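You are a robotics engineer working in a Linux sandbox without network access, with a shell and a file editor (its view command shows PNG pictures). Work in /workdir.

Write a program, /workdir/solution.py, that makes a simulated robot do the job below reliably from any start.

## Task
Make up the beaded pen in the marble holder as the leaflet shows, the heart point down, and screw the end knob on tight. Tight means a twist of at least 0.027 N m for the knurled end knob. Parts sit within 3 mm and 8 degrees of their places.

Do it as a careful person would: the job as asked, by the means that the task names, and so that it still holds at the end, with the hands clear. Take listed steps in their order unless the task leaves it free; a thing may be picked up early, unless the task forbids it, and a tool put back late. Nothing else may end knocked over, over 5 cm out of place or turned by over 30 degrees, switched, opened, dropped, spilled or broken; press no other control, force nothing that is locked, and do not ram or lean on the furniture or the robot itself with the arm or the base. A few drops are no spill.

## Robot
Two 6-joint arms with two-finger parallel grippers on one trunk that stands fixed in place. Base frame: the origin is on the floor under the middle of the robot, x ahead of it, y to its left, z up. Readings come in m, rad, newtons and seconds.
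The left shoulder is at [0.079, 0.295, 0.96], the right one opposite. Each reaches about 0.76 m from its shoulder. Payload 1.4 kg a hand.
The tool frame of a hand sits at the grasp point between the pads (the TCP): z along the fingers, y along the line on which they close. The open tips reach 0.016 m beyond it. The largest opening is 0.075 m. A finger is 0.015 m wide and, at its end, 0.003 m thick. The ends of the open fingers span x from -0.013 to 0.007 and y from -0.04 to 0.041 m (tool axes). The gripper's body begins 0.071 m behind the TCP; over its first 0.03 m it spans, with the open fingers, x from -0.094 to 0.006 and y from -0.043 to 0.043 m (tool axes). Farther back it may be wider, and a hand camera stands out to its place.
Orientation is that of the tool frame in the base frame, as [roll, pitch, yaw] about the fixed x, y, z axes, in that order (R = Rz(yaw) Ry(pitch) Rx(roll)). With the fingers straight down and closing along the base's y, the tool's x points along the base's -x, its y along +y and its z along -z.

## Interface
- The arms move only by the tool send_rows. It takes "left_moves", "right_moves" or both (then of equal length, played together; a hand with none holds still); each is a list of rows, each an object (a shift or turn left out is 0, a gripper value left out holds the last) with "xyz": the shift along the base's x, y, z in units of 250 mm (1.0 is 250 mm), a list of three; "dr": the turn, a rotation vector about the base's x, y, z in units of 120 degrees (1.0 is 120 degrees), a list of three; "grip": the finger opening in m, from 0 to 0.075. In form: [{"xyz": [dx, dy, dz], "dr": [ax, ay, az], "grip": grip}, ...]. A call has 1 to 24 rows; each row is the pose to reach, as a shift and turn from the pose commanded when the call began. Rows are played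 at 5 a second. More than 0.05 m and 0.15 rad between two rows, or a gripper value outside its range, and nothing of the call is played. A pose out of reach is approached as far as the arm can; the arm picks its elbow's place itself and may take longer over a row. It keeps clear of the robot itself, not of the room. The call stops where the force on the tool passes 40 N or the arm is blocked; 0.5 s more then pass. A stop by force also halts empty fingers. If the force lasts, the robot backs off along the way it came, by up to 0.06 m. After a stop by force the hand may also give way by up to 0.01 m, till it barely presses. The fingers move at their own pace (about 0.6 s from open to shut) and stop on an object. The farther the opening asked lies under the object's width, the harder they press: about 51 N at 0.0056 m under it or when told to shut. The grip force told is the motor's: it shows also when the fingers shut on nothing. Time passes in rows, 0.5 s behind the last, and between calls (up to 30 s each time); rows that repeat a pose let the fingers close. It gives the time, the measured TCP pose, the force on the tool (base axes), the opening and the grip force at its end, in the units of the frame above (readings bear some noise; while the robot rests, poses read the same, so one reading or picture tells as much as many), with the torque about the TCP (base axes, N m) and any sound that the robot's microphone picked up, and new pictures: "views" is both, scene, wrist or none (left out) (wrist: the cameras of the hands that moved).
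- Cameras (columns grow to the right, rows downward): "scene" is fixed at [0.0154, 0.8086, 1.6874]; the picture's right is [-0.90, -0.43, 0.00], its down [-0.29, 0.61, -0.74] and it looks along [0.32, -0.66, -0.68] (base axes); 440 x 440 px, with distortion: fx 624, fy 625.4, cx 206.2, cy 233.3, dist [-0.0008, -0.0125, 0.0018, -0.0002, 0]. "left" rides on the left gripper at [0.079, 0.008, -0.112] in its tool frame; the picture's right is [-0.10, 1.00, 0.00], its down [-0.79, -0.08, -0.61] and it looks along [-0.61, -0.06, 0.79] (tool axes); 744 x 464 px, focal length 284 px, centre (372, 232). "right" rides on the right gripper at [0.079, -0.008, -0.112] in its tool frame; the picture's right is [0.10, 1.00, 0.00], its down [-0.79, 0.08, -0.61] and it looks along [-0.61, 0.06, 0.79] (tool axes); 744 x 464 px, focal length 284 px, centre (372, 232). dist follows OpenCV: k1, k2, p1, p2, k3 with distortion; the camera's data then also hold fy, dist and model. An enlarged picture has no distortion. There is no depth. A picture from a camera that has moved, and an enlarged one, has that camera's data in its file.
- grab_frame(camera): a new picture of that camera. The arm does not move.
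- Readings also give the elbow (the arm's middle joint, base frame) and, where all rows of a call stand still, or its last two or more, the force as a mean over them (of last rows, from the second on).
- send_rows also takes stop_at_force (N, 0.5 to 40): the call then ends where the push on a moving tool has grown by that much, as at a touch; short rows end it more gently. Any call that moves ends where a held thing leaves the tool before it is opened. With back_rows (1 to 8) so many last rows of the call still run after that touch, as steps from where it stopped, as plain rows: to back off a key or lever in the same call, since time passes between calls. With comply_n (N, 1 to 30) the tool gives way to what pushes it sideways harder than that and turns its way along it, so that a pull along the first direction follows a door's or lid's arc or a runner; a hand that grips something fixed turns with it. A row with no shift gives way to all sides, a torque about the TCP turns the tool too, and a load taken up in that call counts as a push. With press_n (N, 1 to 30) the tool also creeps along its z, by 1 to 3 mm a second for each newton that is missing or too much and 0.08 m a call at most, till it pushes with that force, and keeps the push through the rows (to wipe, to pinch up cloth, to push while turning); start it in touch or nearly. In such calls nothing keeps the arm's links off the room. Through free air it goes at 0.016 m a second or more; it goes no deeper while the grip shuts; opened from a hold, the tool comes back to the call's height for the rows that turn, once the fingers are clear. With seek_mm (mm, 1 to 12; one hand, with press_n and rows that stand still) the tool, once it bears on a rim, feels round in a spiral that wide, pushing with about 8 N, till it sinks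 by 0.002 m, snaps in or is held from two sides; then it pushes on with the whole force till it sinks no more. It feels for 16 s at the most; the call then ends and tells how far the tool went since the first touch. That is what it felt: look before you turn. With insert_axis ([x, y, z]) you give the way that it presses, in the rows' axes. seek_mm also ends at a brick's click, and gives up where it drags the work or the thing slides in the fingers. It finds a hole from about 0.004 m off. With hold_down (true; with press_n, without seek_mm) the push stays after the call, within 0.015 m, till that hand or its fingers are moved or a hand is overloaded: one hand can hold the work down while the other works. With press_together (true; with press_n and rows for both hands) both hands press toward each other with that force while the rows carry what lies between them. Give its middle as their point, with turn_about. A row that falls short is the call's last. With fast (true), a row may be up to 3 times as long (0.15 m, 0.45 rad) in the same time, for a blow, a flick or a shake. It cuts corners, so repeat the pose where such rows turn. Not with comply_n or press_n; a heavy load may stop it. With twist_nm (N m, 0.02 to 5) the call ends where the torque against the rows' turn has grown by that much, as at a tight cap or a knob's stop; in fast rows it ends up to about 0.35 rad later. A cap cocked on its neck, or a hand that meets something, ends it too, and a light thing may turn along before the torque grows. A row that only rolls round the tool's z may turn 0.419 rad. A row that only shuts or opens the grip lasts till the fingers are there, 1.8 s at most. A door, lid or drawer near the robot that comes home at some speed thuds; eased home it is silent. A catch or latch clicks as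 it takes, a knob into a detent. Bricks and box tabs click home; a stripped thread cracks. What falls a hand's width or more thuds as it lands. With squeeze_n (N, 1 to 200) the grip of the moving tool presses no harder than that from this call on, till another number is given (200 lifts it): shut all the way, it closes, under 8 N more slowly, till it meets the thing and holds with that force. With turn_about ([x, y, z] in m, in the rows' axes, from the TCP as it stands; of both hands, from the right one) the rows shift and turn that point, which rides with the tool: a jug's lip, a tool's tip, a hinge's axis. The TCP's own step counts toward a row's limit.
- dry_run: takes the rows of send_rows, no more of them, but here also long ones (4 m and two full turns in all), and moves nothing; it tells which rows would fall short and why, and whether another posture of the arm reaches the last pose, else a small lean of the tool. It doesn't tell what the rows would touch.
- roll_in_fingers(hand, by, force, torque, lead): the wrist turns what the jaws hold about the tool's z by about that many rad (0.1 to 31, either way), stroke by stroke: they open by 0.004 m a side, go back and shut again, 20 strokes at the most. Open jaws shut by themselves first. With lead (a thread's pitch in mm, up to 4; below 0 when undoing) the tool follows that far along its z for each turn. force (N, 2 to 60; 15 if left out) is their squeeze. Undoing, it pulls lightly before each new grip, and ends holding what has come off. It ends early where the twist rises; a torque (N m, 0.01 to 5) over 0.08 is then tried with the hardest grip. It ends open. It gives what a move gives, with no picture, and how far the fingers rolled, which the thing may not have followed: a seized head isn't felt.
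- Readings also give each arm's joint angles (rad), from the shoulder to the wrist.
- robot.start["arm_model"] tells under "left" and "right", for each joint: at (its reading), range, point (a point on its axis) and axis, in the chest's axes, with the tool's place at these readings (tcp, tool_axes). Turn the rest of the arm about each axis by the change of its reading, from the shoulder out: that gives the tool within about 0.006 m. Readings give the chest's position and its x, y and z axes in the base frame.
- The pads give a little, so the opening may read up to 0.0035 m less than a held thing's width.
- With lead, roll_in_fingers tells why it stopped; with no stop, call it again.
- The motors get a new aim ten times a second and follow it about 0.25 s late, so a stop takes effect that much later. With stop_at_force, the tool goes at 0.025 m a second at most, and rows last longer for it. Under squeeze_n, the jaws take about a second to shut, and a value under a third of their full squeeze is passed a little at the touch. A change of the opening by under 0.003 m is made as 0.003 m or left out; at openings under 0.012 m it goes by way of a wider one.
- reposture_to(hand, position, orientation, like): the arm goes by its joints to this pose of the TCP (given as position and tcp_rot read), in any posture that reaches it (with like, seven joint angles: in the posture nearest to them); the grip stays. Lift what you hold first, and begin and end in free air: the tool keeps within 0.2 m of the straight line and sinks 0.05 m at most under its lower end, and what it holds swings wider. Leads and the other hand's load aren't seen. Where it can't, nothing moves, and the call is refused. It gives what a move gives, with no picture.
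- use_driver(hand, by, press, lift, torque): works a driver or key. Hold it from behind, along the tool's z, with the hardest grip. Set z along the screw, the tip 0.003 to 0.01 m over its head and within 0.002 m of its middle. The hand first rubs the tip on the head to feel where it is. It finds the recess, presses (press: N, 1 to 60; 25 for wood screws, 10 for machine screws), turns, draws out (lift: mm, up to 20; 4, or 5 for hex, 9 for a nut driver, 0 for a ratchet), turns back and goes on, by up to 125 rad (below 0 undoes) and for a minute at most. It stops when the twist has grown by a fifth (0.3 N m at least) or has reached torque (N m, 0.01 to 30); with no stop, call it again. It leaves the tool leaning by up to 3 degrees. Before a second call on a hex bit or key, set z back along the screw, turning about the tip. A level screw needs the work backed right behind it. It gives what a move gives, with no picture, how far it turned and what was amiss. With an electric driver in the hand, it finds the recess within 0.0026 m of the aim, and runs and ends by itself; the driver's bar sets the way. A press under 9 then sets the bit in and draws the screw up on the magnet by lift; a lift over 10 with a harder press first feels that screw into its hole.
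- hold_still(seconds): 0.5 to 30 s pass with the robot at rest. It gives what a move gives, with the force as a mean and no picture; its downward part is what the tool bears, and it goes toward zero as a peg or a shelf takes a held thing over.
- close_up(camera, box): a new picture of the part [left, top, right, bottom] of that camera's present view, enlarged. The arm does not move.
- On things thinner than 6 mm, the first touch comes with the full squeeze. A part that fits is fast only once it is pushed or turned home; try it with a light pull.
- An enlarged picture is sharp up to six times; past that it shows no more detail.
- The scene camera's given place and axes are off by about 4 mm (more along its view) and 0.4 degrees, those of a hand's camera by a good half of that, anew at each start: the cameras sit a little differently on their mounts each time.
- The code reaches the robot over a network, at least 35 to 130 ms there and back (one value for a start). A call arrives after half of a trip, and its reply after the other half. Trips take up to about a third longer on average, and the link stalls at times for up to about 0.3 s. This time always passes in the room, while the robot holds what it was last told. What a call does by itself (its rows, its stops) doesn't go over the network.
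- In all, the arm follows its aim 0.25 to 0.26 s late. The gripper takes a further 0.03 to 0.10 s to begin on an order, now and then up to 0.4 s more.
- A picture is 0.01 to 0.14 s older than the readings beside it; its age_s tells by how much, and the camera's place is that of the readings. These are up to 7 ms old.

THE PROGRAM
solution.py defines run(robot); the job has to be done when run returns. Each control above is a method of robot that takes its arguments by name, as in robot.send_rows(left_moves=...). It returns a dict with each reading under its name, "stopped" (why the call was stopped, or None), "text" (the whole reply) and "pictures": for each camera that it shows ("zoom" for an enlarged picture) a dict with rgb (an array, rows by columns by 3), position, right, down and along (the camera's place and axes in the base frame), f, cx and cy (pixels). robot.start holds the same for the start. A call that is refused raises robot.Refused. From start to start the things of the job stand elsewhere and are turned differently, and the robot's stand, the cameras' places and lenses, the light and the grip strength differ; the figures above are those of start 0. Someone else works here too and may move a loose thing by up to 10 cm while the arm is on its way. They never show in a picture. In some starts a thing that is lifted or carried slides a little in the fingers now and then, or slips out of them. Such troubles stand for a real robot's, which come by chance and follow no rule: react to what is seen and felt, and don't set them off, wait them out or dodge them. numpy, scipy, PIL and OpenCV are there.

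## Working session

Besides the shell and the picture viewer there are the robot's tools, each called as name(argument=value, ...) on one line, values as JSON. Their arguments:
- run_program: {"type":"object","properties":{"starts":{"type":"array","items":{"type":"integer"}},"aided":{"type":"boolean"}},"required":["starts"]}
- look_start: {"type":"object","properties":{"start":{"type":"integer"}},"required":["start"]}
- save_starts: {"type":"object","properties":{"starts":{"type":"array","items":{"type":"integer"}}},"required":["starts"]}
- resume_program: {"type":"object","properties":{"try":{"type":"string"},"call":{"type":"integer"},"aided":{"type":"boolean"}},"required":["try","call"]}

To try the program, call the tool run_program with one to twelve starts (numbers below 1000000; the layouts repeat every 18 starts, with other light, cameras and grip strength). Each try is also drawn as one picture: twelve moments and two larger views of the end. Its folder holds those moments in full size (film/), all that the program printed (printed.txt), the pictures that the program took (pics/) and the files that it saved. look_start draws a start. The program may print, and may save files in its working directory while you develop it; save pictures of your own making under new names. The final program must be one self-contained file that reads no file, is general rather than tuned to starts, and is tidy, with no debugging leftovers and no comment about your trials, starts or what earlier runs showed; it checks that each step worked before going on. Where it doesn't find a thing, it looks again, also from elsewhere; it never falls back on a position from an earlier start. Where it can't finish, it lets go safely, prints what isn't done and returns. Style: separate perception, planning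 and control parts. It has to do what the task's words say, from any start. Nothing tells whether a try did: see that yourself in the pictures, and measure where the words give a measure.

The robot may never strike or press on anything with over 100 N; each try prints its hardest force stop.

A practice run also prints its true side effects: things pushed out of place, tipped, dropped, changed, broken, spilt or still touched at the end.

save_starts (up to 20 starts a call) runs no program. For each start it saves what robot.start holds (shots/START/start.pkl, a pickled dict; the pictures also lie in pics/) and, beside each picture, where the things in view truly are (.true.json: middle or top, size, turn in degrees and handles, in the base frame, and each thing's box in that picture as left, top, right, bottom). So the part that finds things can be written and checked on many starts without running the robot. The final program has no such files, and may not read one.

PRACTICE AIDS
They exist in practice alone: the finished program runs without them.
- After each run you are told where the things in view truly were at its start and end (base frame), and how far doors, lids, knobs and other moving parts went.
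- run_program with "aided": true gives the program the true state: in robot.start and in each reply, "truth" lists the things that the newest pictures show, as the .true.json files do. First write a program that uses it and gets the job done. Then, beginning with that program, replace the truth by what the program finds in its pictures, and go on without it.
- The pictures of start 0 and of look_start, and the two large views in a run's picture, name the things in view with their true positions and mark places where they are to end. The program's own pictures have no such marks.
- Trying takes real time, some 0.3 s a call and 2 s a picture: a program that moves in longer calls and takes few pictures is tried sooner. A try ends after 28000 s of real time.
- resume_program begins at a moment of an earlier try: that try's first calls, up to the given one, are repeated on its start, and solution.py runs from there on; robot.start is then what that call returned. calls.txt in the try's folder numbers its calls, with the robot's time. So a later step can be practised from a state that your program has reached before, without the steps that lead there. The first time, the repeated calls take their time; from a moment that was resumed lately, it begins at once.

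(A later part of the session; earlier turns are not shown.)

run_program(starts=[43,45,46,47,48,49,50,51,52,53], aided=true)

```text
start 43: the program ran to its end; ended at 911 s after 425 calls; force stops 0; side effects: none; picture: runs/040_start43/film.png
truly, at the start (base frame, m): marble pen holder middle [0.546, -0.025, 0.762], turned -69.0 degrees; pen barrel middle [0.537, 0.163, 0.761], turned 125.0 degrees; purple bead middle [0.425, -0.029, 0.747], turned 131.0 degrees; gold spacer middle [0.424, 0.044, 0.744], turned 38.0 degrees; heart bead middle [0.366, -0.129, 0.75], turned 56.0 degrees; gold spacer middle [0.48, 0.062, 0.744], turned 120.0 degrees; green bead middle [0.568, -0.18, 0.747], turned 85.0 degrees; knurled end knob middle [0.515, -0.156, 0.747], turned -78.0 degrees; bead board middle [0.457, -0.169, 0.748], turned -80.0 degrees; washi dispenser middle [0.487, -0.32, 0.78], turned -90.0 degrees; pen rest middle [0.521, 0.187, 0.75], turned -55.0 degrees
truly, at the end (base frame, m): marble pen holder middle [0.546, -0.025, 0.762], turned -69.0 degrees; pen barrel middle [0.544, -0.024, 0.827], turned -69.0 degrees; purple bead middle [0.544, -0.024, 0.843], turned 138.0 degrees; gold spacer middle [0.542, -0.023, 0.882], turned 38.0 degrees; heart bead middle [0.543, -0.023, 0.868], turned 32.0 degrees; gold spacer middle [0.543, -0.023, 0.854], turned 125.0 degrees; green bead middle [0.542, -0.023, 0.893], turned 93.0 degrees; knurled end knob middle [0.515, -0.156, 0.747], turned -78.0 degrees; washi dispenser middle [0.487, -0.32, 0.78], turned -90.0 degrees; purple washi roll middle [0.454, -0.623, 0.767], turned 0.0 degrees; bead board middle [0.457, -0.169, 0.748], turned -80.0 degrees; roll rest middle [0.455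, -0.65, 0.745], turned -90.0 degrees; green washi roll middle [0.454, -0.678, 0.767], turned 0.0 degrees; pen rest middle [0.521, 0.187, 0.75], turned -55.0 degrees
Setback: there is no way to take the end knob
Setback: there is no way to take the end knob
Setback: there is no way to take the end knob
Not done: the end knob is not in place; the knob is not tight

start 45: the program ran to its end; ended at 473 s after 193 calls; force stops 0; side effects: none; picture: runs/040_start45/film.png
truly, at the start (base frame, m): marble pen holder middle [0.509, 0.066, 0.762], turned 141.0 degrees; pen barrel middle [0.339, 0.139, 0.761], turned 133.0 degrees; purple bead middle [0.573, 0.067, 0.747], turned -142.0 degrees; gold spacer middle [0.378, 0.031, 0.744], turned -130.0 degrees; heart bead middle [0.492, -0.085, 0.75], turned 64.0 degrees; gold spacer middle [0.389, 0.19, 0.744], turned -96.0 degrees; green bead middle [0.446, -0.004, 0.747], turned 1.0 degrees; knurled end knob middle [0.657, -0.009, 0.748], turned 171.0 degrees; pen rest middle [0.32, 0.161, 0.75], turned -47.0 degrees; leaflet middle [0.625, 0.23, 0.883], turned -45.0 degrees; bead board middle [0.598, -0.053, 0.748], turned -45.0 degrees
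truly, at the end (base frame, m): marble pen holder middle [0.509, 0.066, 0.762], turned 141.0 degrees; pen barrel middle [0.507, 0.066, 0.827], turned -39.0 degrees; purple bead middle [0.573, 0.067, 0.747], turned -142.0 degrees; gold spacer middle [0.378, 0.031, 0.744], turned -130.0 degrees; heart bead middle [0.492, -0.085, 0.75], turned 64.0 degrees; gold spacer middle [0.389, 0.19, 0.744], turned -96.0 degrees; green bead middle [0.446, -0.004, 0.747], turned 1.0 degrees; knurled end knob middle [0.657, -0.009, 0.748], turned 171.0 degrees; pen rest middle [0.32, 0.161, 0.75], turned -47.0 degrees; leaflet middle [0.625, 0.23, 0.883], turned -45.0 degrees
Setback: there is no way to take the purple bead
Setback: there is no way to take the purple bead
Setback: there is no way to take the purple bead
Not done: the purple bead is not in place; the gold spacer is not in place; the heart bead is not in place; the gold spacer is not in place; the green bead is not in place; the end knob is not in place; the knob is not tight

start 46: the program ran to its end; ended at 1031 s after 490 calls; force stops 0; side effects: none; picture: runs/040_start46/film.png
truly, at the start (base frame, m): marble pen holder middle [0.32, 0.159, 0.762], turned -162.0 degrees; pen barrel middle [0.43, 0.23, 0.761], turned 113.0 degrees; purple bead middle [0.551, -0.088, 0.747], turned -9.0 degrees; gold spacer middle [0.338, -0.189, 0.744], turned 173.0 degrees; heart bead middle [0.529, -0.02, 0.75], turned -63.0 degrees; gold spacer middle [0.518, 0.125, 0.744], turned 61.0 degrees; green bead middle [0.429, 0.098, 0.747], turned 115.0 degrees; knurled end knob middle [0.517, -0.214, 0.748], turned 79.0 degrees; pen rest middle [0.419, 0.257, 0.75], turned -67.0 degrees; purple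 washi roll middle [0.404, -0.572, 0.767], turned 0.0 degrees; green washi roll middle [0.404, -0.627, 0.767], turned 0.0 degrees; roll rest middle [0.405, -0.6, 0.745], turned -90.0 degrees; washi dispenser middle [0.438, -0.27, 0.78], turned -90.0 degrees; roll rest middle [0.495, -0.6, 0.745], turned -90.0 degrees; leaflet middle [0.654, -0.4, 0.883], turned -90.0 degrees; wooden spindle middle [0.449, -0.719, 0.76], turned 0.0 degrees
truly, at the end (base frame, m): marble pen holder middle [0.32, 0.159, 0.762], turned -162.0 degrees; pen barrel middle [0.318, 0.159, 0.827], turned -102.0 degrees; purple bead middle [0.317, 0.159, 0.843], turned 38.0 degrees; heart bead middle [0.316, 0.159, 0.868], turned -30.0 degrees; green bead middle [0.315, 0.159, 0.893], turned 132.0 degrees; knurled end knob middle [0.517, -0.214, 0.748], turned 79.0 degrees; purple washi roll middle [0.404, -0.572, 0.767], turned 0.0 degrees; washi dispenser middle [0.438, -0.27, 0.78], turned -90.0 degrees; pen rest middle [0.419, 0.257, 0.75], turned -67.0 degrees; roll rest middle [0.405, -0.6, 0.745], turned -90.0 degrees; green washi roll middle [0.404, -0.627, 0.767], turned 0.0 degrees; pink washi roll middle [0.494, -0.573, 0.767], turned 0.0 degrees; roll rest middle [0.495, -0.6, 0.745], turned -90.0 degrees; bead board middle [0.435, -0.11, 0.748], turned -90.0 degrees; leaflet middle [0.654, -0.4, 0.883], turned -90.0 degrees
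Setback: the gold spacer is not where it lay
Setback: the end knob is not where it lay
Setback: the end knob is not where it lay
Not done: the end knob is not in place; the knob is not tight

start 47: the program ran to its end; ended at 1697 s after 714 calls; force stops 0; side effects: none; picture: runs/040_start47/film.png
truly, at the start (base frame, m): marble pen holder middle [0.543, -0.018, 0.762], turned 121.0 degrees; pen barrel middle [0.509, 0.14, 0.761], turned 61.0 degrees; purple bead middle [0.46, -0.103, 0.757], turned -21.0 degrees; gold spacer middle [0.439, 0.144, 0.744], turned 14.0 degrees; heart bead middle [0.413, 0.035, 0.75], turned -108.0 degrees; gold spacer middle [0.51, -0.185, 0.754], turned -74.0 degrees; green bead middle [0.402, 0.122, 0.747], turned -85.0 degrees; knurled end knob middle [0.401, -0.142, 0.748], turned -70.0 degrees; bead board middle [0.485, -0.16, 0.748], turned -90.0 degrees; pen rest middle [0.523, 0.166, 0.75], turned -119.0 degrees; washi dispenser middle [0.487, -0.32, 0.78], turned -90.0 degrees; leaflet middle [0.702, 0.001, 0.883], turned -91.0 degrees
truly, at the end (base frame, m): marble pen holder middle [0.543, -0.018, 0.762], turned 120.0 degrees; pen barrel middle [0.543, -0.018, 0.827], turned -65.0 degrees; purple bead middle [0.542, -0.018, 0.843], turned -79.0 degrees; gold spacer middle [0.542, -0.019, 0.854], turned -14.0 degrees; heart bead middle [0.542, -0.018, 0.868], turned -167.0 degrees; gold spacer middle [0.542, -0.019, 0.882], turned 79.0 degrees; green bead middle [0.542, -0.018, 0.893], turned -96.0 degrees; knurled end knob middle [0.542, -0.018, 0.91], turned -57.0 degrees; washi dispenser middle [0.487, -0.32, 0.78], turned -90.0 degrees; purple washi roll middle [0.454,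 -0.623, 0.767], turned 0.0 degrees; roll rest middle [0.455, -0.65, 0.745], turned -90.0 degrees; bead board middle [0.485, -0.16, 0.748], turned -90.0 degrees; green washi roll middle [0.454, -0.678, 0.767], turned 0.0 degrees; pink washi roll middle [0.544, -0.623, 0.767], turned 0.0 degrees
Setback: the fingers have not got the gold spacer properly
The pen is made up and its knob is tight.

start 48: the program ran to its end; ended at 599 s after 259 calls; force stops 0; side effects: none; picture: runs/040_start48/film.png
truly, at the start (base frame, m): marble pen holder middle [0.448, 0.194, 0.762], turned 103.0 degrees; pen barrel middle [0.565, 0.227, 0.761], turned 118.0 degrees; purple bead middle [0.631, 0.074, 0.747], turned 87.0 degrees; gold spacer middle [0.58, 0.054, 0.744], turned -99.0 degrees; heart bead middle [0.541, 0.029, 0.75], turned 155.0 degrees; gold spacer middle [0.452, -0.057, 0.744], turned -113.0 degrees; green bead middle [0.494, 0.037, 0.747], turned 72.0 degrees; knurled end knob middle [0.535, 0.103, 0.748], turned 32.0 degrees; pen rest middle [0.552, 0.252, 0.75], turned -62.0 degrees; bead board middle [0.535, -0.11, 0.748], turned -90.0 degrees; washi dispenser middle [0.537, -0.27, 0.78], turned -90.0 degrees
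truly, at the end (base frame, m): marble pen holder middle [0.448, 0.194, 0.762], turned 103.0 degrees; pen barrel middle [0.468, 0.079, 0.745], turned 58.0 degrees; purple bead middle [0.631, 0.074, 0.747], turned 87.0 degrees; gold spacer middle [0.58, 0.054, 0.744], turned -99.0 degrees; heart bead middle [0.541, 0.029, 0.75], turned 155.0 degrees; gold spacer middle [0.452, -0.057, 0.744], turned -113.0 degrees; green bead middle [0.494, 0.037, 0.747], turned 72.0 degrees; knurled end knob middle [0.535, 0.103, 0.748], turned 32.0 degrees; purple washi roll middle [0.504, -0.573, 0.767], turned 0.0 degrees; washi dispenser middle [0.537, -0.27, 0.78], turned -90.0 degrees; roll rest middle [0.505, -0.6, 0.745], turned -90.0 degrees; green washi roll middle [0.504, -0.628, 0.767], turned 0.0 degrees; pen rest middle [0.552, 0.253, 0.75], turned -61.0 degrees
Setback: the barrel does not go into the socket
Setback: the barrel does not go into the socket
Setback: the pen barrel is not where it lay
Not done: the pen barrel is not in place; the purple bead is not in place; the gold spacer is not in place; the heart bead is not in place; the gold spacer is not in place; the green bead is not in place; the end knob is not in place; the knob is not tight

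start 49: the program ran to its end; ended at 1530 s after 680 calls; force stops 0; side effects: none; picture: runs/040_start49/film.png
truly, at the start (base frame, m): marble pen holder middle [0.512, 0.149, 0.762], turned -93.0 degrees; pen barrel middle [0.374, 0.141, 0.761], turned 89.0 degrees; purple bead middle [0.483, 0.047, 0.747], turned -9.0 degrees; gold spacer middle [0.421, 0.18, 0.744], turned 112.0 degrees; heart bead middle [0.467, -0.049, 0.75], turned -77.0 degrees; gold spacer middle [0.478, 0.001, 0.744], turned 142.0 degrees; green bead middle [0.37, -0.064, 0.747], turned 51.0 degrees; knurled end knob middle [0.35, 0.031, 0.748], turned -6.0 degrees; bead board middle [0.435, -0.16, 0.748], turned -90.0 degrees; pen rest middle [0.375, 0.17, 0.75], turned -91.0 degrees; washi dispenser middle [0.437, -0.32, 0.78], turned -90.0 degrees; leaflet middle [0.654, -0.01, 0.883], turned -90.0 degrees
truly, at the end (base frame, m): marble pen holder middle [0.512, 0.149, 0.762], turned -93.0 degrees; pen barrel middle [0.511, 0.149, 0.827], turned -35.0 degrees; purple bead middle [0.511, 0.15, 0.843], turned -5.0 degrees; gold spacer middle [0.51, 0.15, 0.854], turned 98.0 degrees; heart bead middle [0.51, 0.15, 0.868], turned -28.0 degrees; gold spacer middle [0.51, 0.15, 0.882], turned 138.0 degrees; green bead middle [0.51, 0.151, 0.893], turned 77.0 degrees; knurled end knob middle [0.51, 0.15, 0.91], turned 31.0 degrees; washi dispenser middle [0.437, -0.32, 0.78], turned -90.0 degrees; purple washi roll middle [0.404, -0.623, 0.767], turned 0.0 degrees; pen rest middle [0.375, 0.17, 0.75], turned -91.0 degrees; roll rest middle [0.405, -0.65, 0.745], turned -90.0 degrees; bead board middle [0.435, -0.16, 0.748], turned -90.0 degrees; green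 washi roll middle [0.404, -0.678, 0.767], turned 0.0 degrees; pink washi roll middle [0.494, -0.623, 0.767], turned 0.0 degrees; leaflet middle [0.653, -0.45, 0.883], turned -90.0 degrees
Setback: the gold spacer is not to be seen
The pen is made up and its knob is tight.

start 50: the program ran to its end; ended at 1460 s after 662 calls; force stops 0; side effects: none; picture: runs/040_start50/film.png
truly, at the start (base frame, m): marble pen holder middle [0.418, 0.195, 0.762], turned 114.0 degrees; pen barrel middle [0.512, 0.34, 0.761], turned 88.0 degrees; purple bead middle [0.556, -0.022, 0.747], turned -31.0 degrees; gold spacer middle [0.445, 0.318, 0.744], turned 98.0 degrees; heart bead middle [0.538, 0.218, 0.75], turned -3.0 degrees; gold spacer middle [0.539, 0.173, 0.744], turned -80.0 degrees; green bead middle [0.499, 0.206, 0.747], turned -156.0 degrees; knurled end knob middle [0.383, -0.074, 0.748], turned 58.0 degrees; bead board middle [0.496, 0.03, 0.748], turned -103.0 degrees; washi dispenser middle [0.487, -0.12, 0.78], turned -90.0 degrees; pen rest middle [0.514, 0.369, 0.75], turned -92.0 degrees; leaflet middle [0.668, 0.223, 0.883], turned -96.0 degrees
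truly, at the end (base frame, m): marble pen holder middle [0.418, 0.195, 0.762], turned 113.0 degrees; pen barrel middle [0.417, 0.195, 0.827], turned -72.0 degrees; purple bead middle [0.417, 0.196, 0.843], turned -76.0 degrees; gold spacer middle [0.417, 0.195, 0.882], turned 83.0 degrees; heart bead middle [0.417, 0.195, 0.868], turned -29.0 degrees; gold spacer middle [0.417, 0.195, 0.854], turned -49.0 degrees; green bead middle [0.417, 0.195, 0.893], turned -159.0 degrees; knurled end knob middle [0.417, 0.196, 0.91], turned 92.0 degrees; purple washi roll middle [0.454, -0.423, 0.767], turned 0.0 degrees; green washi roll middle [0.454, -0.478, 0.767], turned 0.0 degrees; roll rest middle [0.455, -0.45, 0.745], turned -90.0 degrees; pen rest middle [0.516, 0.369, 0.75], turned -91.0 degrees; pink washi roll middle [0.544, -0.423, 0.767], turned 0.0 degrees; wooden spindle middle [0.499, -0.569, 0.76], turned 0.0 degrees; roll rest middle [0.545, -0.45, 0.745], turned -90.0 degrees; spindle rest middle [0.5, -0.575, 0.745], turned -90.0 degrees
The pen is made up and its knob is tight.

start 51: the program ran to its end; ended at 1383 s after 640 calls; force stops 0; side effects: none; picture: runs/040_start51/film.png
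truly, at the start (base frame, m): marble pen holder middle [0.567, 0.21, 0.762], turned -169.0 degrees; pen barrel middle [0.444, 0.171, 0.761], turned 84.0 degrees; purple bead middle [0.512, 0.04, 0.747], turned 115.0 degrees; gold spacer middle [0.542, 0.094, 0.744], turned -59.0 degrees; heart bead middle [0.505, 0.089, 0.75], turned -43.0 degrees; gold spacer middle [0.414, 0.02, 0.744], turned -153.0 degrees; green bead middle [0.389, -0.239, 0.747], turned 32.0 degrees; knurled end knob middle [0.372, -0.136, 0.748], turned 126.0 degrees; bead board middle [0.485, -0.11, 0.748], turned -90.0 degrees; pen rest middle [0.447, 0.2, 0.75], turned -96.0 degrees; washi dispenser middle [0.487, -0.27, 0.78], turned -90.0 degrees; leaflet middle [0.704, 0.04, 0.883], turned -90.0 degrees
truly, at the end (base frame, m): marble pen holder middle [0.567, 0.21, 0.762], turned -170.0 degrees; pen barrel middle [0.568, 0.209, 0.827], turned -51.0 degrees; purple bead middle [0.567, 0.209, 0.843], turned 159.0 degrees; gold spacer middle [0.568, 0.208, 0.882], turned -33.0 degrees; heart bead middle [0.568, 0.208, 0.868], turned -11.0 degrees; gold spacer middle [0.567, 0.209, 0.854], turned -121.0 degrees; green bead middle [0.568, 0.208, 0.893], turned 82.0 degrees; knurled end knob middle [0.568, 0.208, 0.91], turned -163.0 degrees; purple washi roll middle [0.454, -0.573, 0.767], turned 0.0 degrees; washi dispenser middle [0.487, -0.27, 0.78], turned -90.0 degrees; pen rest middle [0.447, 0.2, 0.75], turned -96.0 degrees; roll rest middle [0.455, -0.6, 0.745], turned -90.0 degrees; green washi roll middle [0.454, -0.628, 0.767], turned 0.0 degrees; pink washi roll middle [0.544, -0.573, 0.767], turned 0.0 degrees; roll rest middle [0.545, -0.6, 0.745], turned -90.0 degrees
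The pen is made up and its knob is tight.

start 52: the program ran to its end; ended at 1572 s after 698 calls; force stops 0; side effects: none; picture: runs/040_start52/film.png
truly, at the start (base frame, m): marble pen holder middle [0.544, 0.094, 0.762], turned 91.0 degrees; pen barrel middle [0.441, 0.283, 0.761], turned 117.0 degrees; purple bead middle [0.468, 0.049, 0.747], turned -52.0 degrees; gold spacer middle [0.404, 0.147, 0.744], turned -67.0 degrees; heart bead middle [0.571, -0.091, 0.75], turned 40.0 degrees; gold spacer middle [0.563, 0.163, 0.744], turned 150.0 degrees; green bead middle [0.401, -0.095, 0.747], turned 157.0 degrees; knurled end knob middle [0.593, 0.028, 0.748], turned 98.0 degrees; washi dispenser middle [0.487, -0.22, 0.78], turned -90.0 degrees; bead board middle [0.485, -0.06, 0.748], turned -90.0 degrees; pen rest middle [0.428, 0.309, 0.75], turned -63.0 degrees; leaflet middle [0.698, 0.102, 0.883], turned -89.0 degrees
truly, at the end (base frame, m): marble pen holder middle [0.544, 0.094, 0.762], turned 91.0 degrees; pen barrel middle [0.544, 0.094, 0.827], turned -36.0 degrees; purple bead middle [0.544, 0.093, 0.843], turned -58.0 degrees; gold spacer middle [0.544, 0.094, 0.882], turned -56.0 degrees; heart bead middle [0.544, 0.094, 0.868], turned 56.0 degrees; gold spacer middle [0.544, 0.093, 0.854], turned -148.0 degrees; green bead middle [0.544, 0.094, 0.893], turned 77.0 degrees; knurled end knob middle [0.544, 0.094, 0.91], turned 105.0 degrees; pen rest middle [0.428, 0.309, 0.75], turned -63.0 degrees; purple washi roll middle [0.454, -0.523, 0.767], turned 0.0 degrees; green washi roll middle [0.454, -0.578, 0.767], turned 0.0 degrees; roll rest middle [0.455, -0.55, 0.745], turned -90.0 degrees; washi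 dispenser middle [0.487, -0.22, 0.78], turned -90.0 degrees; pink washi roll middle [0.544, -0.523, 0.767], turned 0.0 degrees; roll rest middle [0.545, -0.55, 0.745], turned -90.0 degrees; wooden spindle middle [0.499, -0.669, 0.76], turned 0.0 degrees
Setback: the green bead is not where it lay
The pen is made up and its knob is tight.

start 53: the program ran to its end; ended at 1679 s after 727 calls; force stops 0; side effects: none; picture: runs/040_start53/film.png
truly, at the start (base frame, m): marble pen holder middle [0.303, 0.189, 0.762], turned -5.0 degrees; pen barrel middle [0.394, 0.198, 0.761], turned 79.0 degrees; purple bead middle [0.471, 0.081, 0.747], turned -162.0 degrees; gold spacer middle [0.383, -0.009, 0.744], turned 177.0 degrees; heart bead middle [0.296, 0.1, 0.75], turned 163.0 degrees; gold spacer middle [0.474, 0.043, 0.744], turned 79.0 degrees; green bead middle [0.369, 0.036, 0.747], turned -107.0 degrees; knurled end knob middle [0.312, -0.04, 0.748], turned -97.0 degrees; pen rest middle [0.4, 0.226, 0.75], turned -101.0 degrees; bead board middle [0.385, -0.11, 0.748], turned -90.0 degrees; washi dispenser middle [0.387, -0.27, 0.78], turned -90.0 degrees; leaflet middle [0.604, 0.04, 0.883], turned -90.0 degrees
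truly, at the end (base frame, m): marble pen holder middle [0.303, 0.189, 0.762], turned -6.0 degrees; pen barrel middle [0.303, 0.189, 0.827], turned 49.0 degrees; purple bead middle [0.303, 0.188, 0.843], turned 161.0 degrees; gold spacer middle [0.303, 0.188, 0.882], turned -179.0 degrees; heart bead middle [0.303, 0.188, 0.868], turned 128.0 degrees; gold spacer middle [0.303, 0.189, 0.854], turned 59.0 degrees; green bead middle [0.303, 0.188, 0.893], turned -105.0 degrees; knurled end knob middle [0.302, 0.188, 0.91], turned -52.0 degrees; purple washi roll middle [0.354, -0.573, 0.767], turned 0.0 degrees; washi dispenser middle [0.387, -0.27, 0.78], turned -90.0 degrees; roll rest middle [0.355, -0.6, 0.745], turned -90.0 degrees; green washi roll middle [0.354, -0.628, 0.767], turned 0.0 degrees; pen rest middle [0.4, 0.226, 0.75], turned -101.0 degrees; pink washi roll middle [0.444, -0.573, 0.767], turned 0.0 degrees; leaflet middle [0.603, -0.4, 0.883], turned -90.0 degrees; roll rest middle [0.445, -0.6, 0.745], turned -90.0 degrees
Setback: the left arm did not get through: out of reach
The pen is made up and its knob is tight.
```

```bash
cd /workdir; cat dev/lg.sh; cat dev/devrun.py; ls runs/040_start43 | head -30
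```

```text
#!/bin/bash
# lg.sh RUNDIR [from] [to]  short log
awk -v a=${2:-0} -v b=${3:-99999} -F'[][]' '{n=$2+0; if(n>=a&&n<=b) print}' /workdir/runs/$1/log.txt | grep -v "^\[[0-9]*\]  \+\(pen\|socket\|load\)" | cut -c1-${W:-170}
"""dev wrapper: logs, saved views, checkpoints"""
from harness import *
import traceback
np.set_printoptions(precision=1,suppress=True,linewidth=200)
LOG=[None];T0=time.time()
def log(*a):
    if LOG[0] is None: LOG[0]=open('log.txt','w')
    print('[%d]'%COUNT[0],*[__import__('re').sub(r'array|np.float64|\.0(?=\D)','',str(round(x,2) if isinstance(x,float) else x)).replace('  ',' ') for x in a],file=LOG[0],flush=True)
def mm(v): return np.round(np.asarray(v,float)*1000,1)
def dg(v): return np.round(np.degrees(v),1)
def keep(v):
    w=copy.copy(v);w.rgb=None;w.cache={};v.n=w.n=COUNT[0]
    os.makedirs('v',exist_ok=True);pickle.dump((w,dict(TRUTH)),open('v/%d.pkl'%COUNT[0],'wb'))
    cv2.imwrite('v/%d.png'%COUNT[0],v.rgb[...,::-1],[cv2.IMWRITE_PNG_COMPRESSION,1])
def wrap_fn(owner,name,after=None,before=None):
    f=getattr(owner,name)
    @functools.wraps(f)
    def g(*a,**k):
        if before: before(*a,**k)
        r=f(*a,**k)
        if after: after(r,*a,**k)
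        return r
    setattr(owner,name,g)
KN={'purple bead':PURPLE,'gold spacer':SPACER,'heart bead':HEART,'green bead':GREEN,'knurled end knob':KNOB,'pen barrel':BARREL}
NK={v.name:k for k,v in KN.items()}
def truth_of(kind,p):
    ts=TRUTH.get(NK[kind.name])
    if not ts: return ''
    t=min(ts,key=lambda t:norm(np.array(t['centre'])-p))
    return 'T-off %s yaw %s tilt %s'%(mm(p-np.array(t['centre'])),t['yaw'],t['tilt'])
def pd(p): return 'None' if p is None else '%s %s ax%s yaw%d %s'%(p.kind.name,mm(p.p),dg(p.axis[:2]) if p.axis[2]>0.9 else 'lying %d/%d'%(dg(heading(p.axis)),dg(np.arcsin(p.axis[2]))),dg(heading(p.R[:,0])),truth_of(p.kind,p.p))
def gd(g):
    R=g.load.picked_with;u=g.load.turn[:,2]
    return '%s yaw%4d tilt%3d lean%3d hold%3d w%4.1f o%2d gz%.1f c%.2f'%(g.planner.model.side[0],np.degrees(heading(np.cross(R[:,1],UP))),np.degrees(np.arctan2(-R[2,0],-R[2,2])),np.degrees(np.arcsin(R[2,1])),np.degrees(np.arctan2(-u[0],-u[2])),g.load.width*1000,g.opening*1000,g.load.offset[2]*1000,g.cost)
FITS=[];CALLS=[]
def ns(views): return [getattr(v,'n',None) for v in views]
def record(name):
    def b(views,*a,**k):
        FITS.clear();os.makedirs('c',exist_ok=True)
        vs=[]
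        for v in views: w=copy.copy(v);w.rgb=None;w.cache={};vs.append(w)
        pickle.dump((vs,a,k,dict(TRUTH)),open('c/%d_%s_%d.pkl'%(COUNT[0],name,len(CALLS)),'wb'));CALLS.append(name)
    return b
def sup(): return np.round(max(FITS,key=lambda f:f.support).supports,2).tolist() if FITS else None
def kind_reduce(k): return (getattr,(sys.modules['lib'].KINDS_,k.name))
class _K: pass
def _kind(name): return [k for k in KN.values() if k.name==name][0]
Kind.__reduce__=lambda k:(_kind,(k.name,))
SENDS=[]
def install():
    def bs(a,aims,grip=(),**o): a._b=(a.motors.copy(),a.joints.copy(),a.aim.copy(),a.lag.state.copy())
    wrap_fn(Arm,'send',lambda r,a,aims,grip=None,**o:SENDS.append((COUNT[0],a.side,*a._b,np.array(aims),a.motors.copy(),a.joints.copy(),grip,o,getattr(a,'_path',None))) or setattr(a,'_path',None),bs)
    wrap_fn(Arm,'follow',None,lambda a,path,free=True,**o:setattr(a,'_path',(np.array(path),free)))
    wrap_fn(Arm,'zoom',lambda v,*a,**k:keep(v));wrap_fn(Arm,'look',lambda v,*a,**k:keep(v))
    wrap_fn(lib,'fit_outline',lambda f,*a,**k:FITS.append(f))
    wrap_fn(lib,'calibrate',lambda r,*a:log('calib %.2f'%r))
    wrap_fn(lib,'read_scene',lambda s,*a:log('scene table',mm(s.table),'holder',mm(s.holder),'pen',bool(s.pen),'walls',len(s.walls),'blocks',len(s.blocks),[(p.kind.name[:3],*mm(p.p).astype(int).tolist()) for p in s.parts]),record('read_scene'))
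    wrap_fn(lib,'identify',lambda p,V,s:log('identify',ns(V),s.kind.name,mm(s.p),'->',pd(p),sup()),record('identify'))
    wrap_fn(lib,'relocate',lambda p,V,s:log(' relocate',ns(V),p and mm(p.p-s.p),pd(p),sup()),record('relocate'))
    wrap_fn(lib,'locate_socket',lambda r,V,g,**k:log(' socket',ns(V),r and (mm(r[0]),mm(r[0]-g),dg(r[1])),[(t['centre'],t['yaw']) for t in TRUTH.get('marble pen holder',[])]),record('locate_socket'))
    wrap_fn(lib,'locate_load',lambda r,V,l:log('  load',ns(V),'off',mm((r[0].p-V[0].tcp)@V[0].tool),pd(r[0]),'F%.2f'%FITS[0].support,np.round([f for f in FITS if f.p is r[0].p][0].supports,2).tolist(),len(FITS),mm(r[1][1].place-V[1].place)),record('locate_load'))
    wrap_fn(lib,'locate_pen',lambda r,V,*a,**k:log('  pen',ns(V),pd(r[0]),sup()),record('locate_pen'))
    wrap_fn(lib,'height_on_pen',lambda r,V,pen,K,e:log('  height',K.name,r and mm(r),'expected',mm(e),sup()),record('height_on_pen'))
    wrap_fn(Job,'pick',lambda a,j,g,p:log('picked opening',mm(a.opening)),lambda j,g,p:log('PICK',p.kind.name,gd(g)))
    wrap_fn(Arm,'shut',lambda r,a,s:log('  shut',s,mm(a.opening),'at',mm(a.pose[0])))
    wrap_fn(Arm,'pinch',lambda r,a,s:log('  pinch',mm(a.opening),a.grip_force,'at',mm(a.pose[0])))
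    wrap_fn(lib,'mend_mount',None,lambda m,V:log('mount',m.side,[(mm((f.views[0].place-v.place)@v.axes),round(f.support,2)) for v in V for f in [fit_fingers(v,v.hands[0])]]))
    wrap_fn(Job,'put_down',None,lambda j,a,pose=None:log('PUT DOWN',pose and mm(pose[0])))
    wrap_fn(Arm,'landing',lambda r,a,p,t:log('  landing miss',mm(r[0]),'wrist',mm((r[1]-a.joints)[WRIST])))
    wrap_fn(Arm,'dip',lambda r,a,by:log('  dip',mm(by),'went',mm(a.model.pose(a._b[1])[0][2]-a.pose[0][2]),mm(a.motors-a._b[0])))
    wrap_fn(Job,'measure',lambda r,j,w:log(' => across, along',mm(r)))
    wrap_fn(Job,'post_watcher',lambda r,c,w,t,l:log(' watcher dist',mm(norm(w.partner.view().place-t)),'elev',90-dg(angle_between(w.partner.view().place-t,UP)),'az diff',dg(wrap(heading(w.partner.view().place-t)-heading(w.view().place-t))),'worker yaw',dg(heading(np.cross(w.pose[1][:,1],UP)))))
    wrap_fn(Screwing,'stroke',lambda r,s,R,sq,**k:log(' stroke',sq,k,r,'yaw',dg(heading(np.cross(s.arm.pose[1][:,1],UP)))))
    wrap_fn(Screwing,'run',None,lambda s:log('SCREW',s.arm.side,dg(heading(np.cross(s.first[:,1],UP))),dg(heading(np.cross(s.last[:,1],UP))),'tilt',dg(np.arccos(-s.first[2,2]))))
    def cp(j,*a):
        log('---- step',j.placed,'real %ds'%(time.time()-T0),'cpu %ds'%time.process_time())
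        for V in j.views.values():
            for v in V: v.cache={}
        pickle.dump((j,dict(TRUTH),COUNT[0]),open('cp%d.pkl'%COUNT[0],'wb'))
    wrap_fn(Job,'fetch',None,cp);wrap_fn(Job,'deliver',None,cp)
    wrap_fn(Screwing,'__init__',None,lambda s,c:cp(JOB[0]))
    f=Setback.__init__
    def init(e,*a): f(e,*a);log('SETBACK',*a)
    Setback.__init__=init
JOB=[None]
def go(robot,resume=None,setbacks=3):
    lib.MOST_SETBACKS=setbacks
    install();r=attach(robot)
    try:
        if resume:
            j=JOB[0]=restore(resume);skip=[Crew.withdraw,Job.take_stock]
            def once(o,n):
                f=getattr(o,n)
                def g(*a): setattr(o,n,f)
                setattr(o,n,g)
            once(Crew,'withdraw');once(Job,'take_stock')
        else: j=JOB[0]=Job(r)
        j.run()
    except Exception:
        log(traceback.format_exc());print(traceback.format_exc()[-1500:])
    pickle.dump(SENDS,open('sends.pkl','wb'))
    log('END real %ds'%(time.time()-T0),'cpu %ds'%time.process_time())
c
calls.txt
cp120.pkl
cp149.pkl
cp163.pkl
cp191.pkl
cp207.pkl
cp240.pkl
cp262.pkl
cp285.pkl
cp307.pkl
cp335.pkl
cp376.pkl
cp419.pkl
cp63.pkl
cp81.pkl
cp97.pkl
film
film.png
log.txt
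pics
printed.txt
sends.pkl
solution.py
v
```

```bash
cd /workdir; dev/lg.sh runs/040_start48 | cut -c1-230 | head -90
```

```text
awk: fatal: cannot open file `/workdir/runs/runs/040_start48/log.txt' for reading: No such file or directory
```

```bash
cd /workdir; W=220 dev/lg.sh 040_start48 | head -70; grep -n "load\|socket" runs/040_start48/log.txt | sed -n 1,24p | cut -c1-220
```

```text
[24] mount left [(([-0.9, 1.4, -0.1]), 1), (([-0.9, 1.4, -0. ]), 0.98), (([-1. , 1.4, -0. ]), 0.69), (([-0.9, 1.3, 0. ]), 0.98), (([-0.9, 1.4, -0. ]), 0.98)]
[48] mount right [(([-1.7, -0.3, -0.9]), 0.99), (([-1.7, -0.4, -0.8]), 0.88), (([-1.7, -0.3, -0.8]), 0.92), (([-1.7, -0.4, -0.8]), 0.99), (([-1.7, -0.4, -0.8]), 0.97)]
[50] calib 0.19
[50] scene table 732.0 holder [446. 194. 776.] pen False walls 1 blocks 12 [('pen', 550, 250, 754), ('pen', 660, 128, 754), ('pur', 628, 72, 739), ('gre', 492, 36, 739), ('hea', 538, 28, 739), ('hea', 536, 272, 754), ('e
[54] ---- step 0 real 143s cpu 26s
[58] identify [56, 58] pen barrel [550. 250. 754.] -> pen barrel [563. 227.7 752.1] axlying -61/0 yaw-61 T-off [-2.  0.7 -8.9] yaw 118 tilt 90 [0.97, 0.87]
[58] PICK pen barrel l yaw -61 tilt-24 lean 30 hold 65 w10 o22 gz-2.1 c1.58
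[63]  relocate [56, 58, 63] [-1. -0.6 -0. ] pen barrel [562. 227. 752.1] axlying -62/0 yaw115 T-off [-3.  0. -8.9] yaw 118 tilt 90 [0.83, 0.75, 0.86]
[67]  shut 25 9.6 at [547.3 247.2 760.8]
[68] picked opening 9.6
[68] ---- step 0 real 171s cpu 28s
[75]  => across, along [ 1. 28.1]
[75]  watcher dist 311.5 elev 34.3 az diff 93.1 worker yaw -46.7
[78]  => across, along [4.5 3.1]
[82]  => across, along [4.4 9.3]
[86]  => across, along [ 1.6 11.7]
[89]  => across, along [ 8.6 -10.1]
[92]  => across, along [13.2 -9.4]
[95]  => across, along [13.3 -9.5]
[98]  => across, along [ 13.2 -10.1]
[101]  => across, along [13.6 -9.7]
[104]  => across, along [ 12.5 -10.6]
[107]  => across, along [13.4 -9.8]
[107] SETBACK the barrel does not go into the socket
[143] scene table 732.0 holder [446. 194. 776.] pen False walls 1 blocks 12 [('pen', 494, -282, 754), ('pen', 188, -166, 739), ('pur', 628, 72, 739), ('gre', 492, 36, 739), ('hea', 538, 28, 739), ('hea', 494, -294, 754),
[147] ---- step 0 real 311s cpu 46s
[147] ---- step 0 real 311s cpu 46s
[154]  => across, along [ 1.8 29.3]
[154]  watcher dist 315.7 elev 33.9 az diff 95.4 worker yaw -49.7
[158]  => across, along [4.6 3.2]
[162]  => across, along [2.2 9. ]
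[165]  => across, along [1.7 9.4]
[168]  => across, along [10.4 -9.4]
[171]  => across, along [14.4 -9.1]
[174]  => across, along [14.1 -9.3]
[177]  => across, along [16.1 -9.6]
[180]  => across, along [15.4 -9.7]
[183]  => across, along [ 12.9 -10.5]
[186]  => across, along [14.2 -9.6]
[186] SETBACK the barrel does not go into the socket
[222] scene table 732.0 holder [446. 194. 776.] pen False walls 1 blocks 10 [('pen', 494, -282, 754), ('pen', 190, -166, 739), ('pur', 628, 72, 739), ('gre', 492, 36, 739), ('hea', 538, 28, 739), ('hea', 494, -294, 754),
[226] ---- step 0 real 447s cpu 64s
[226] PUT DOWN None
[241] identify [239, 241] pen barrel [ 494. -282. 754.] -> None [0.19, 0.17]
[245] identify [243, 245] pen barrel [ 190. -166. 739.] -> None [0, 0]
[252] identify [249, 252] pen barrel [477.4 104.5 742.6] -> pen barrel [465.9 77.9 737.4] axlying -120/-1 yaw2 T-off [-2.1 -1.1 -7.6] yaw 58 tilt 90 [0.58, 0.74]
[252] PICK pen barrel l yaw-120 tilt-26 lean 2 hold 65 w11.5 o18 gz-0.1 c1.63
[255]  relocate [249, 252, 255] None None [0.54, 0.71, 0.28]
[255] SETBACK the pen barrel is not where it lay
[259] END real 501s cpu 74s
5:[54]  socket [52, 54] (([446.2, 192.8, 777. ]), ([ 0.2, -1.2, 1. ]), (-17)) [([0.448, 0.194, 0.762], 103)]
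13:[75]  load [74, 75] off [-28.1  0.  0.2] pen barrel [447.1 191.6 883.2] ax[ 1.1 -0.8] yaw-76 T-off [ 1.1 -0.4 -6.8] yaw -77 tilt 1 F0.49 [0.88, 0.86] 2 [-1.5 -1.5 0.2]
14:[75]  socket [74, 75] (([446.5, 193. , 776.1]), ([ 0.4, 0.1, -0.9]), (-17)) [([0.448, 0.194, 0.762], 103)]
17:[78]  load [77, 78] off [-28.2 -0.  0.3] pen barrel [446.1 191.7 864.9] ax[-0.1 -0. ] yaw-77 T-off [ 1.1 -0.3 -7.1] yaw -78 tilt 1 F0.47 [0.9, 0.87] 2 [-1.8 -1.1 0.2]
18:[78]  socket [77, 78] (([449.4, 194.9, 782.9]), ([2.9, 2. , 6.8]), (-19)) [([0.448, 0.194, 0.762], 103)]
20:[82]  load [81, 82] off [-28.4 -0.  0.4] pen barrel [448.9 194.9 872.6] ax[0.1 0.1] yaw-76 T-off [ 0.9 -0.1 -7.4] yaw -77 tilt 1 F0.47 [0.79, 0.87] 2 [-1.4 -1.3 -0.1]
21:[82]  socket [81, 82] (([452.9, 196.5, 784.3]), ([3.4, 1.5, 1.4]), (-16)) [([0.448, 0.194, 0.762], 103)]
23:[86]  load [85, 86] off [-28.3 -0.  0.4] pen barrel [454.9 196.6 875.1] ax[-0.7 -0.1] yaw-76 T-off [ 0.9 -0.4 -7.9] yaw -78 tilt 2 F0.48 [0.88, 0.85] 2 [-2. -1.6 -0.2]
24:[86]  socket [85, 86] (([455. , 198.1, 784.4]), ([2.1, 1.7, 0.1]), (-11)) [([0.448, 0.194, 0.762], 103)]
26:[89]  load [88, 89] off [-27.3 -0.  -0.5] pen barrel [457.5 195.4 853.1] ax[-3.5 1.3] yaw-78 T-off [-0.5 -0.6 -9.9] yaw -80 tilt 5 F0.44 [0.91, 0.89] 2 [-2.4 -0.9 -2. ]
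28:[92]  load [91, 92] off [-28.1  0.  0.1] pen barrel [462.8 194.7 853.8] ax[-3.2 1.1] yaw-70 T-off [-0.2 0.7 -9.2] yaw -71 tilt 5 F0.50 [0.91, 0.92] 2 [-3.2 -0.8 -0.8]
30:[95]  load [94, 95] off [-27.3  0.  -0.5] pen barrel [461.8 195.1 853.6] ax[-4.2 0.9] yaw-86 T-off [-0.2 1.1 -9.4] yaw -87 tilt 5 F0.41 [0.91, 0.93] 2 [-1.8 1.4 -1.8]
32:[98]  load [97, 98] off [-28.  0.1  0.1] pen barrel [462.7 195.3 853.1] ax[-3.5 1. ] yaw-62 T-off [-0.3 0.3 -9.9] yaw -63 tilt 5 F0.51 [0.89, 0.92] 2 [-3.4 -1.1 -1.6]
34:[101]  load [100, 101] off [-27.1 -0.  -0.5] pen barrel [462.3 195.6 853.5] ax[-4.2 1. ] yaw-94 T-off [ 0.3 1.6 -9.5] yaw -95 tilt 5 F0.38 [0.91, 0.93] 2 [-2.5 0.8 -1.8]
36:[104]  load [103, 104] off [-26.9  0.1 -0.7] pen barrel [462.3 196.2 852.6] ax[-3.5 1. ] yaw-54 T-off [ -0.7  0.2 -10.4] yaw -55 tilt 5 F0.43 [0.85, 0.9] 2 [-4.2 -0.7 -2.4]
38:[107]  load [106, 107] off [-26.5  0.  -1. ] pen barrel [462.8 196.5 853.4] ax[-3.7 1.4] yaw-101 T-off [-0.2 2.5 -9.6] yaw -103 tilt 5 F0.39 [0.87, 0.96] 2 [-2.3 1.9 -2.2]
40:[107] SETBACK the barrel does not go into the socket
42:[147]  socket [145, 147] (([446.9, 193.8, 775.3]), ([ 0.9, -0.2, -0.7]), (-18)) [([0.448, 0.194, 0.762], 103)]
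45:[154]  load [153, 154] off [-27.8 -0.  0.5] pen barrel [447.3 190.9 884.2] ax[ 0.3 -0.5] yaw-78 T-off [ 1.3 -0.1 -7.8] yaw -79 tilt 1 F0.46 [0.83, 0.86] 2 [-1. -1.7 -0.1]
46:[154]  socket [153, 154] (([447.1, 193.4, 775.9]), ([ 0.2, -0.4, 0.5]), (-17)) [([0.448, 0.194, 0.762], 103)]
49:[158]  load [157, 158] off [-27.8  0.  0.5] pen barrel [447.4 193.5 863.9] ax[ 0.1 -0. ] yaw-78 T-off [ 0.4 -0.5 -7.1] yaw -79 tilt 1 F0.45 [0.92, 0.89] 2 [-1.3 -2.2 0. ]
50:[158]  socket [157, 158] (([451.3, 195.7, 781.6]), ([4.3, 2.3, 5.8]), (-23)) [([0.448, 0.194, 0.762], 103)]
52:[162]  load [161, 162] off [-27.9  0.  0.6] pen barrel [451.7 195.9 871.6] ax[-0.2 0.1] yaw-78 T-off [ 0.7 0.9 -7.4] yaw -79 tilt 1 F0.46 [0.91, 0.88] 2 [-1.8 -1.9 -0. ]
53:[162]  socket [161, 162] (([453.5, 197.3, 783.5]), ([2.2, 1.6, 1.9]), (-24)) [([0.448, 0.194, 0.762], 103)]
```

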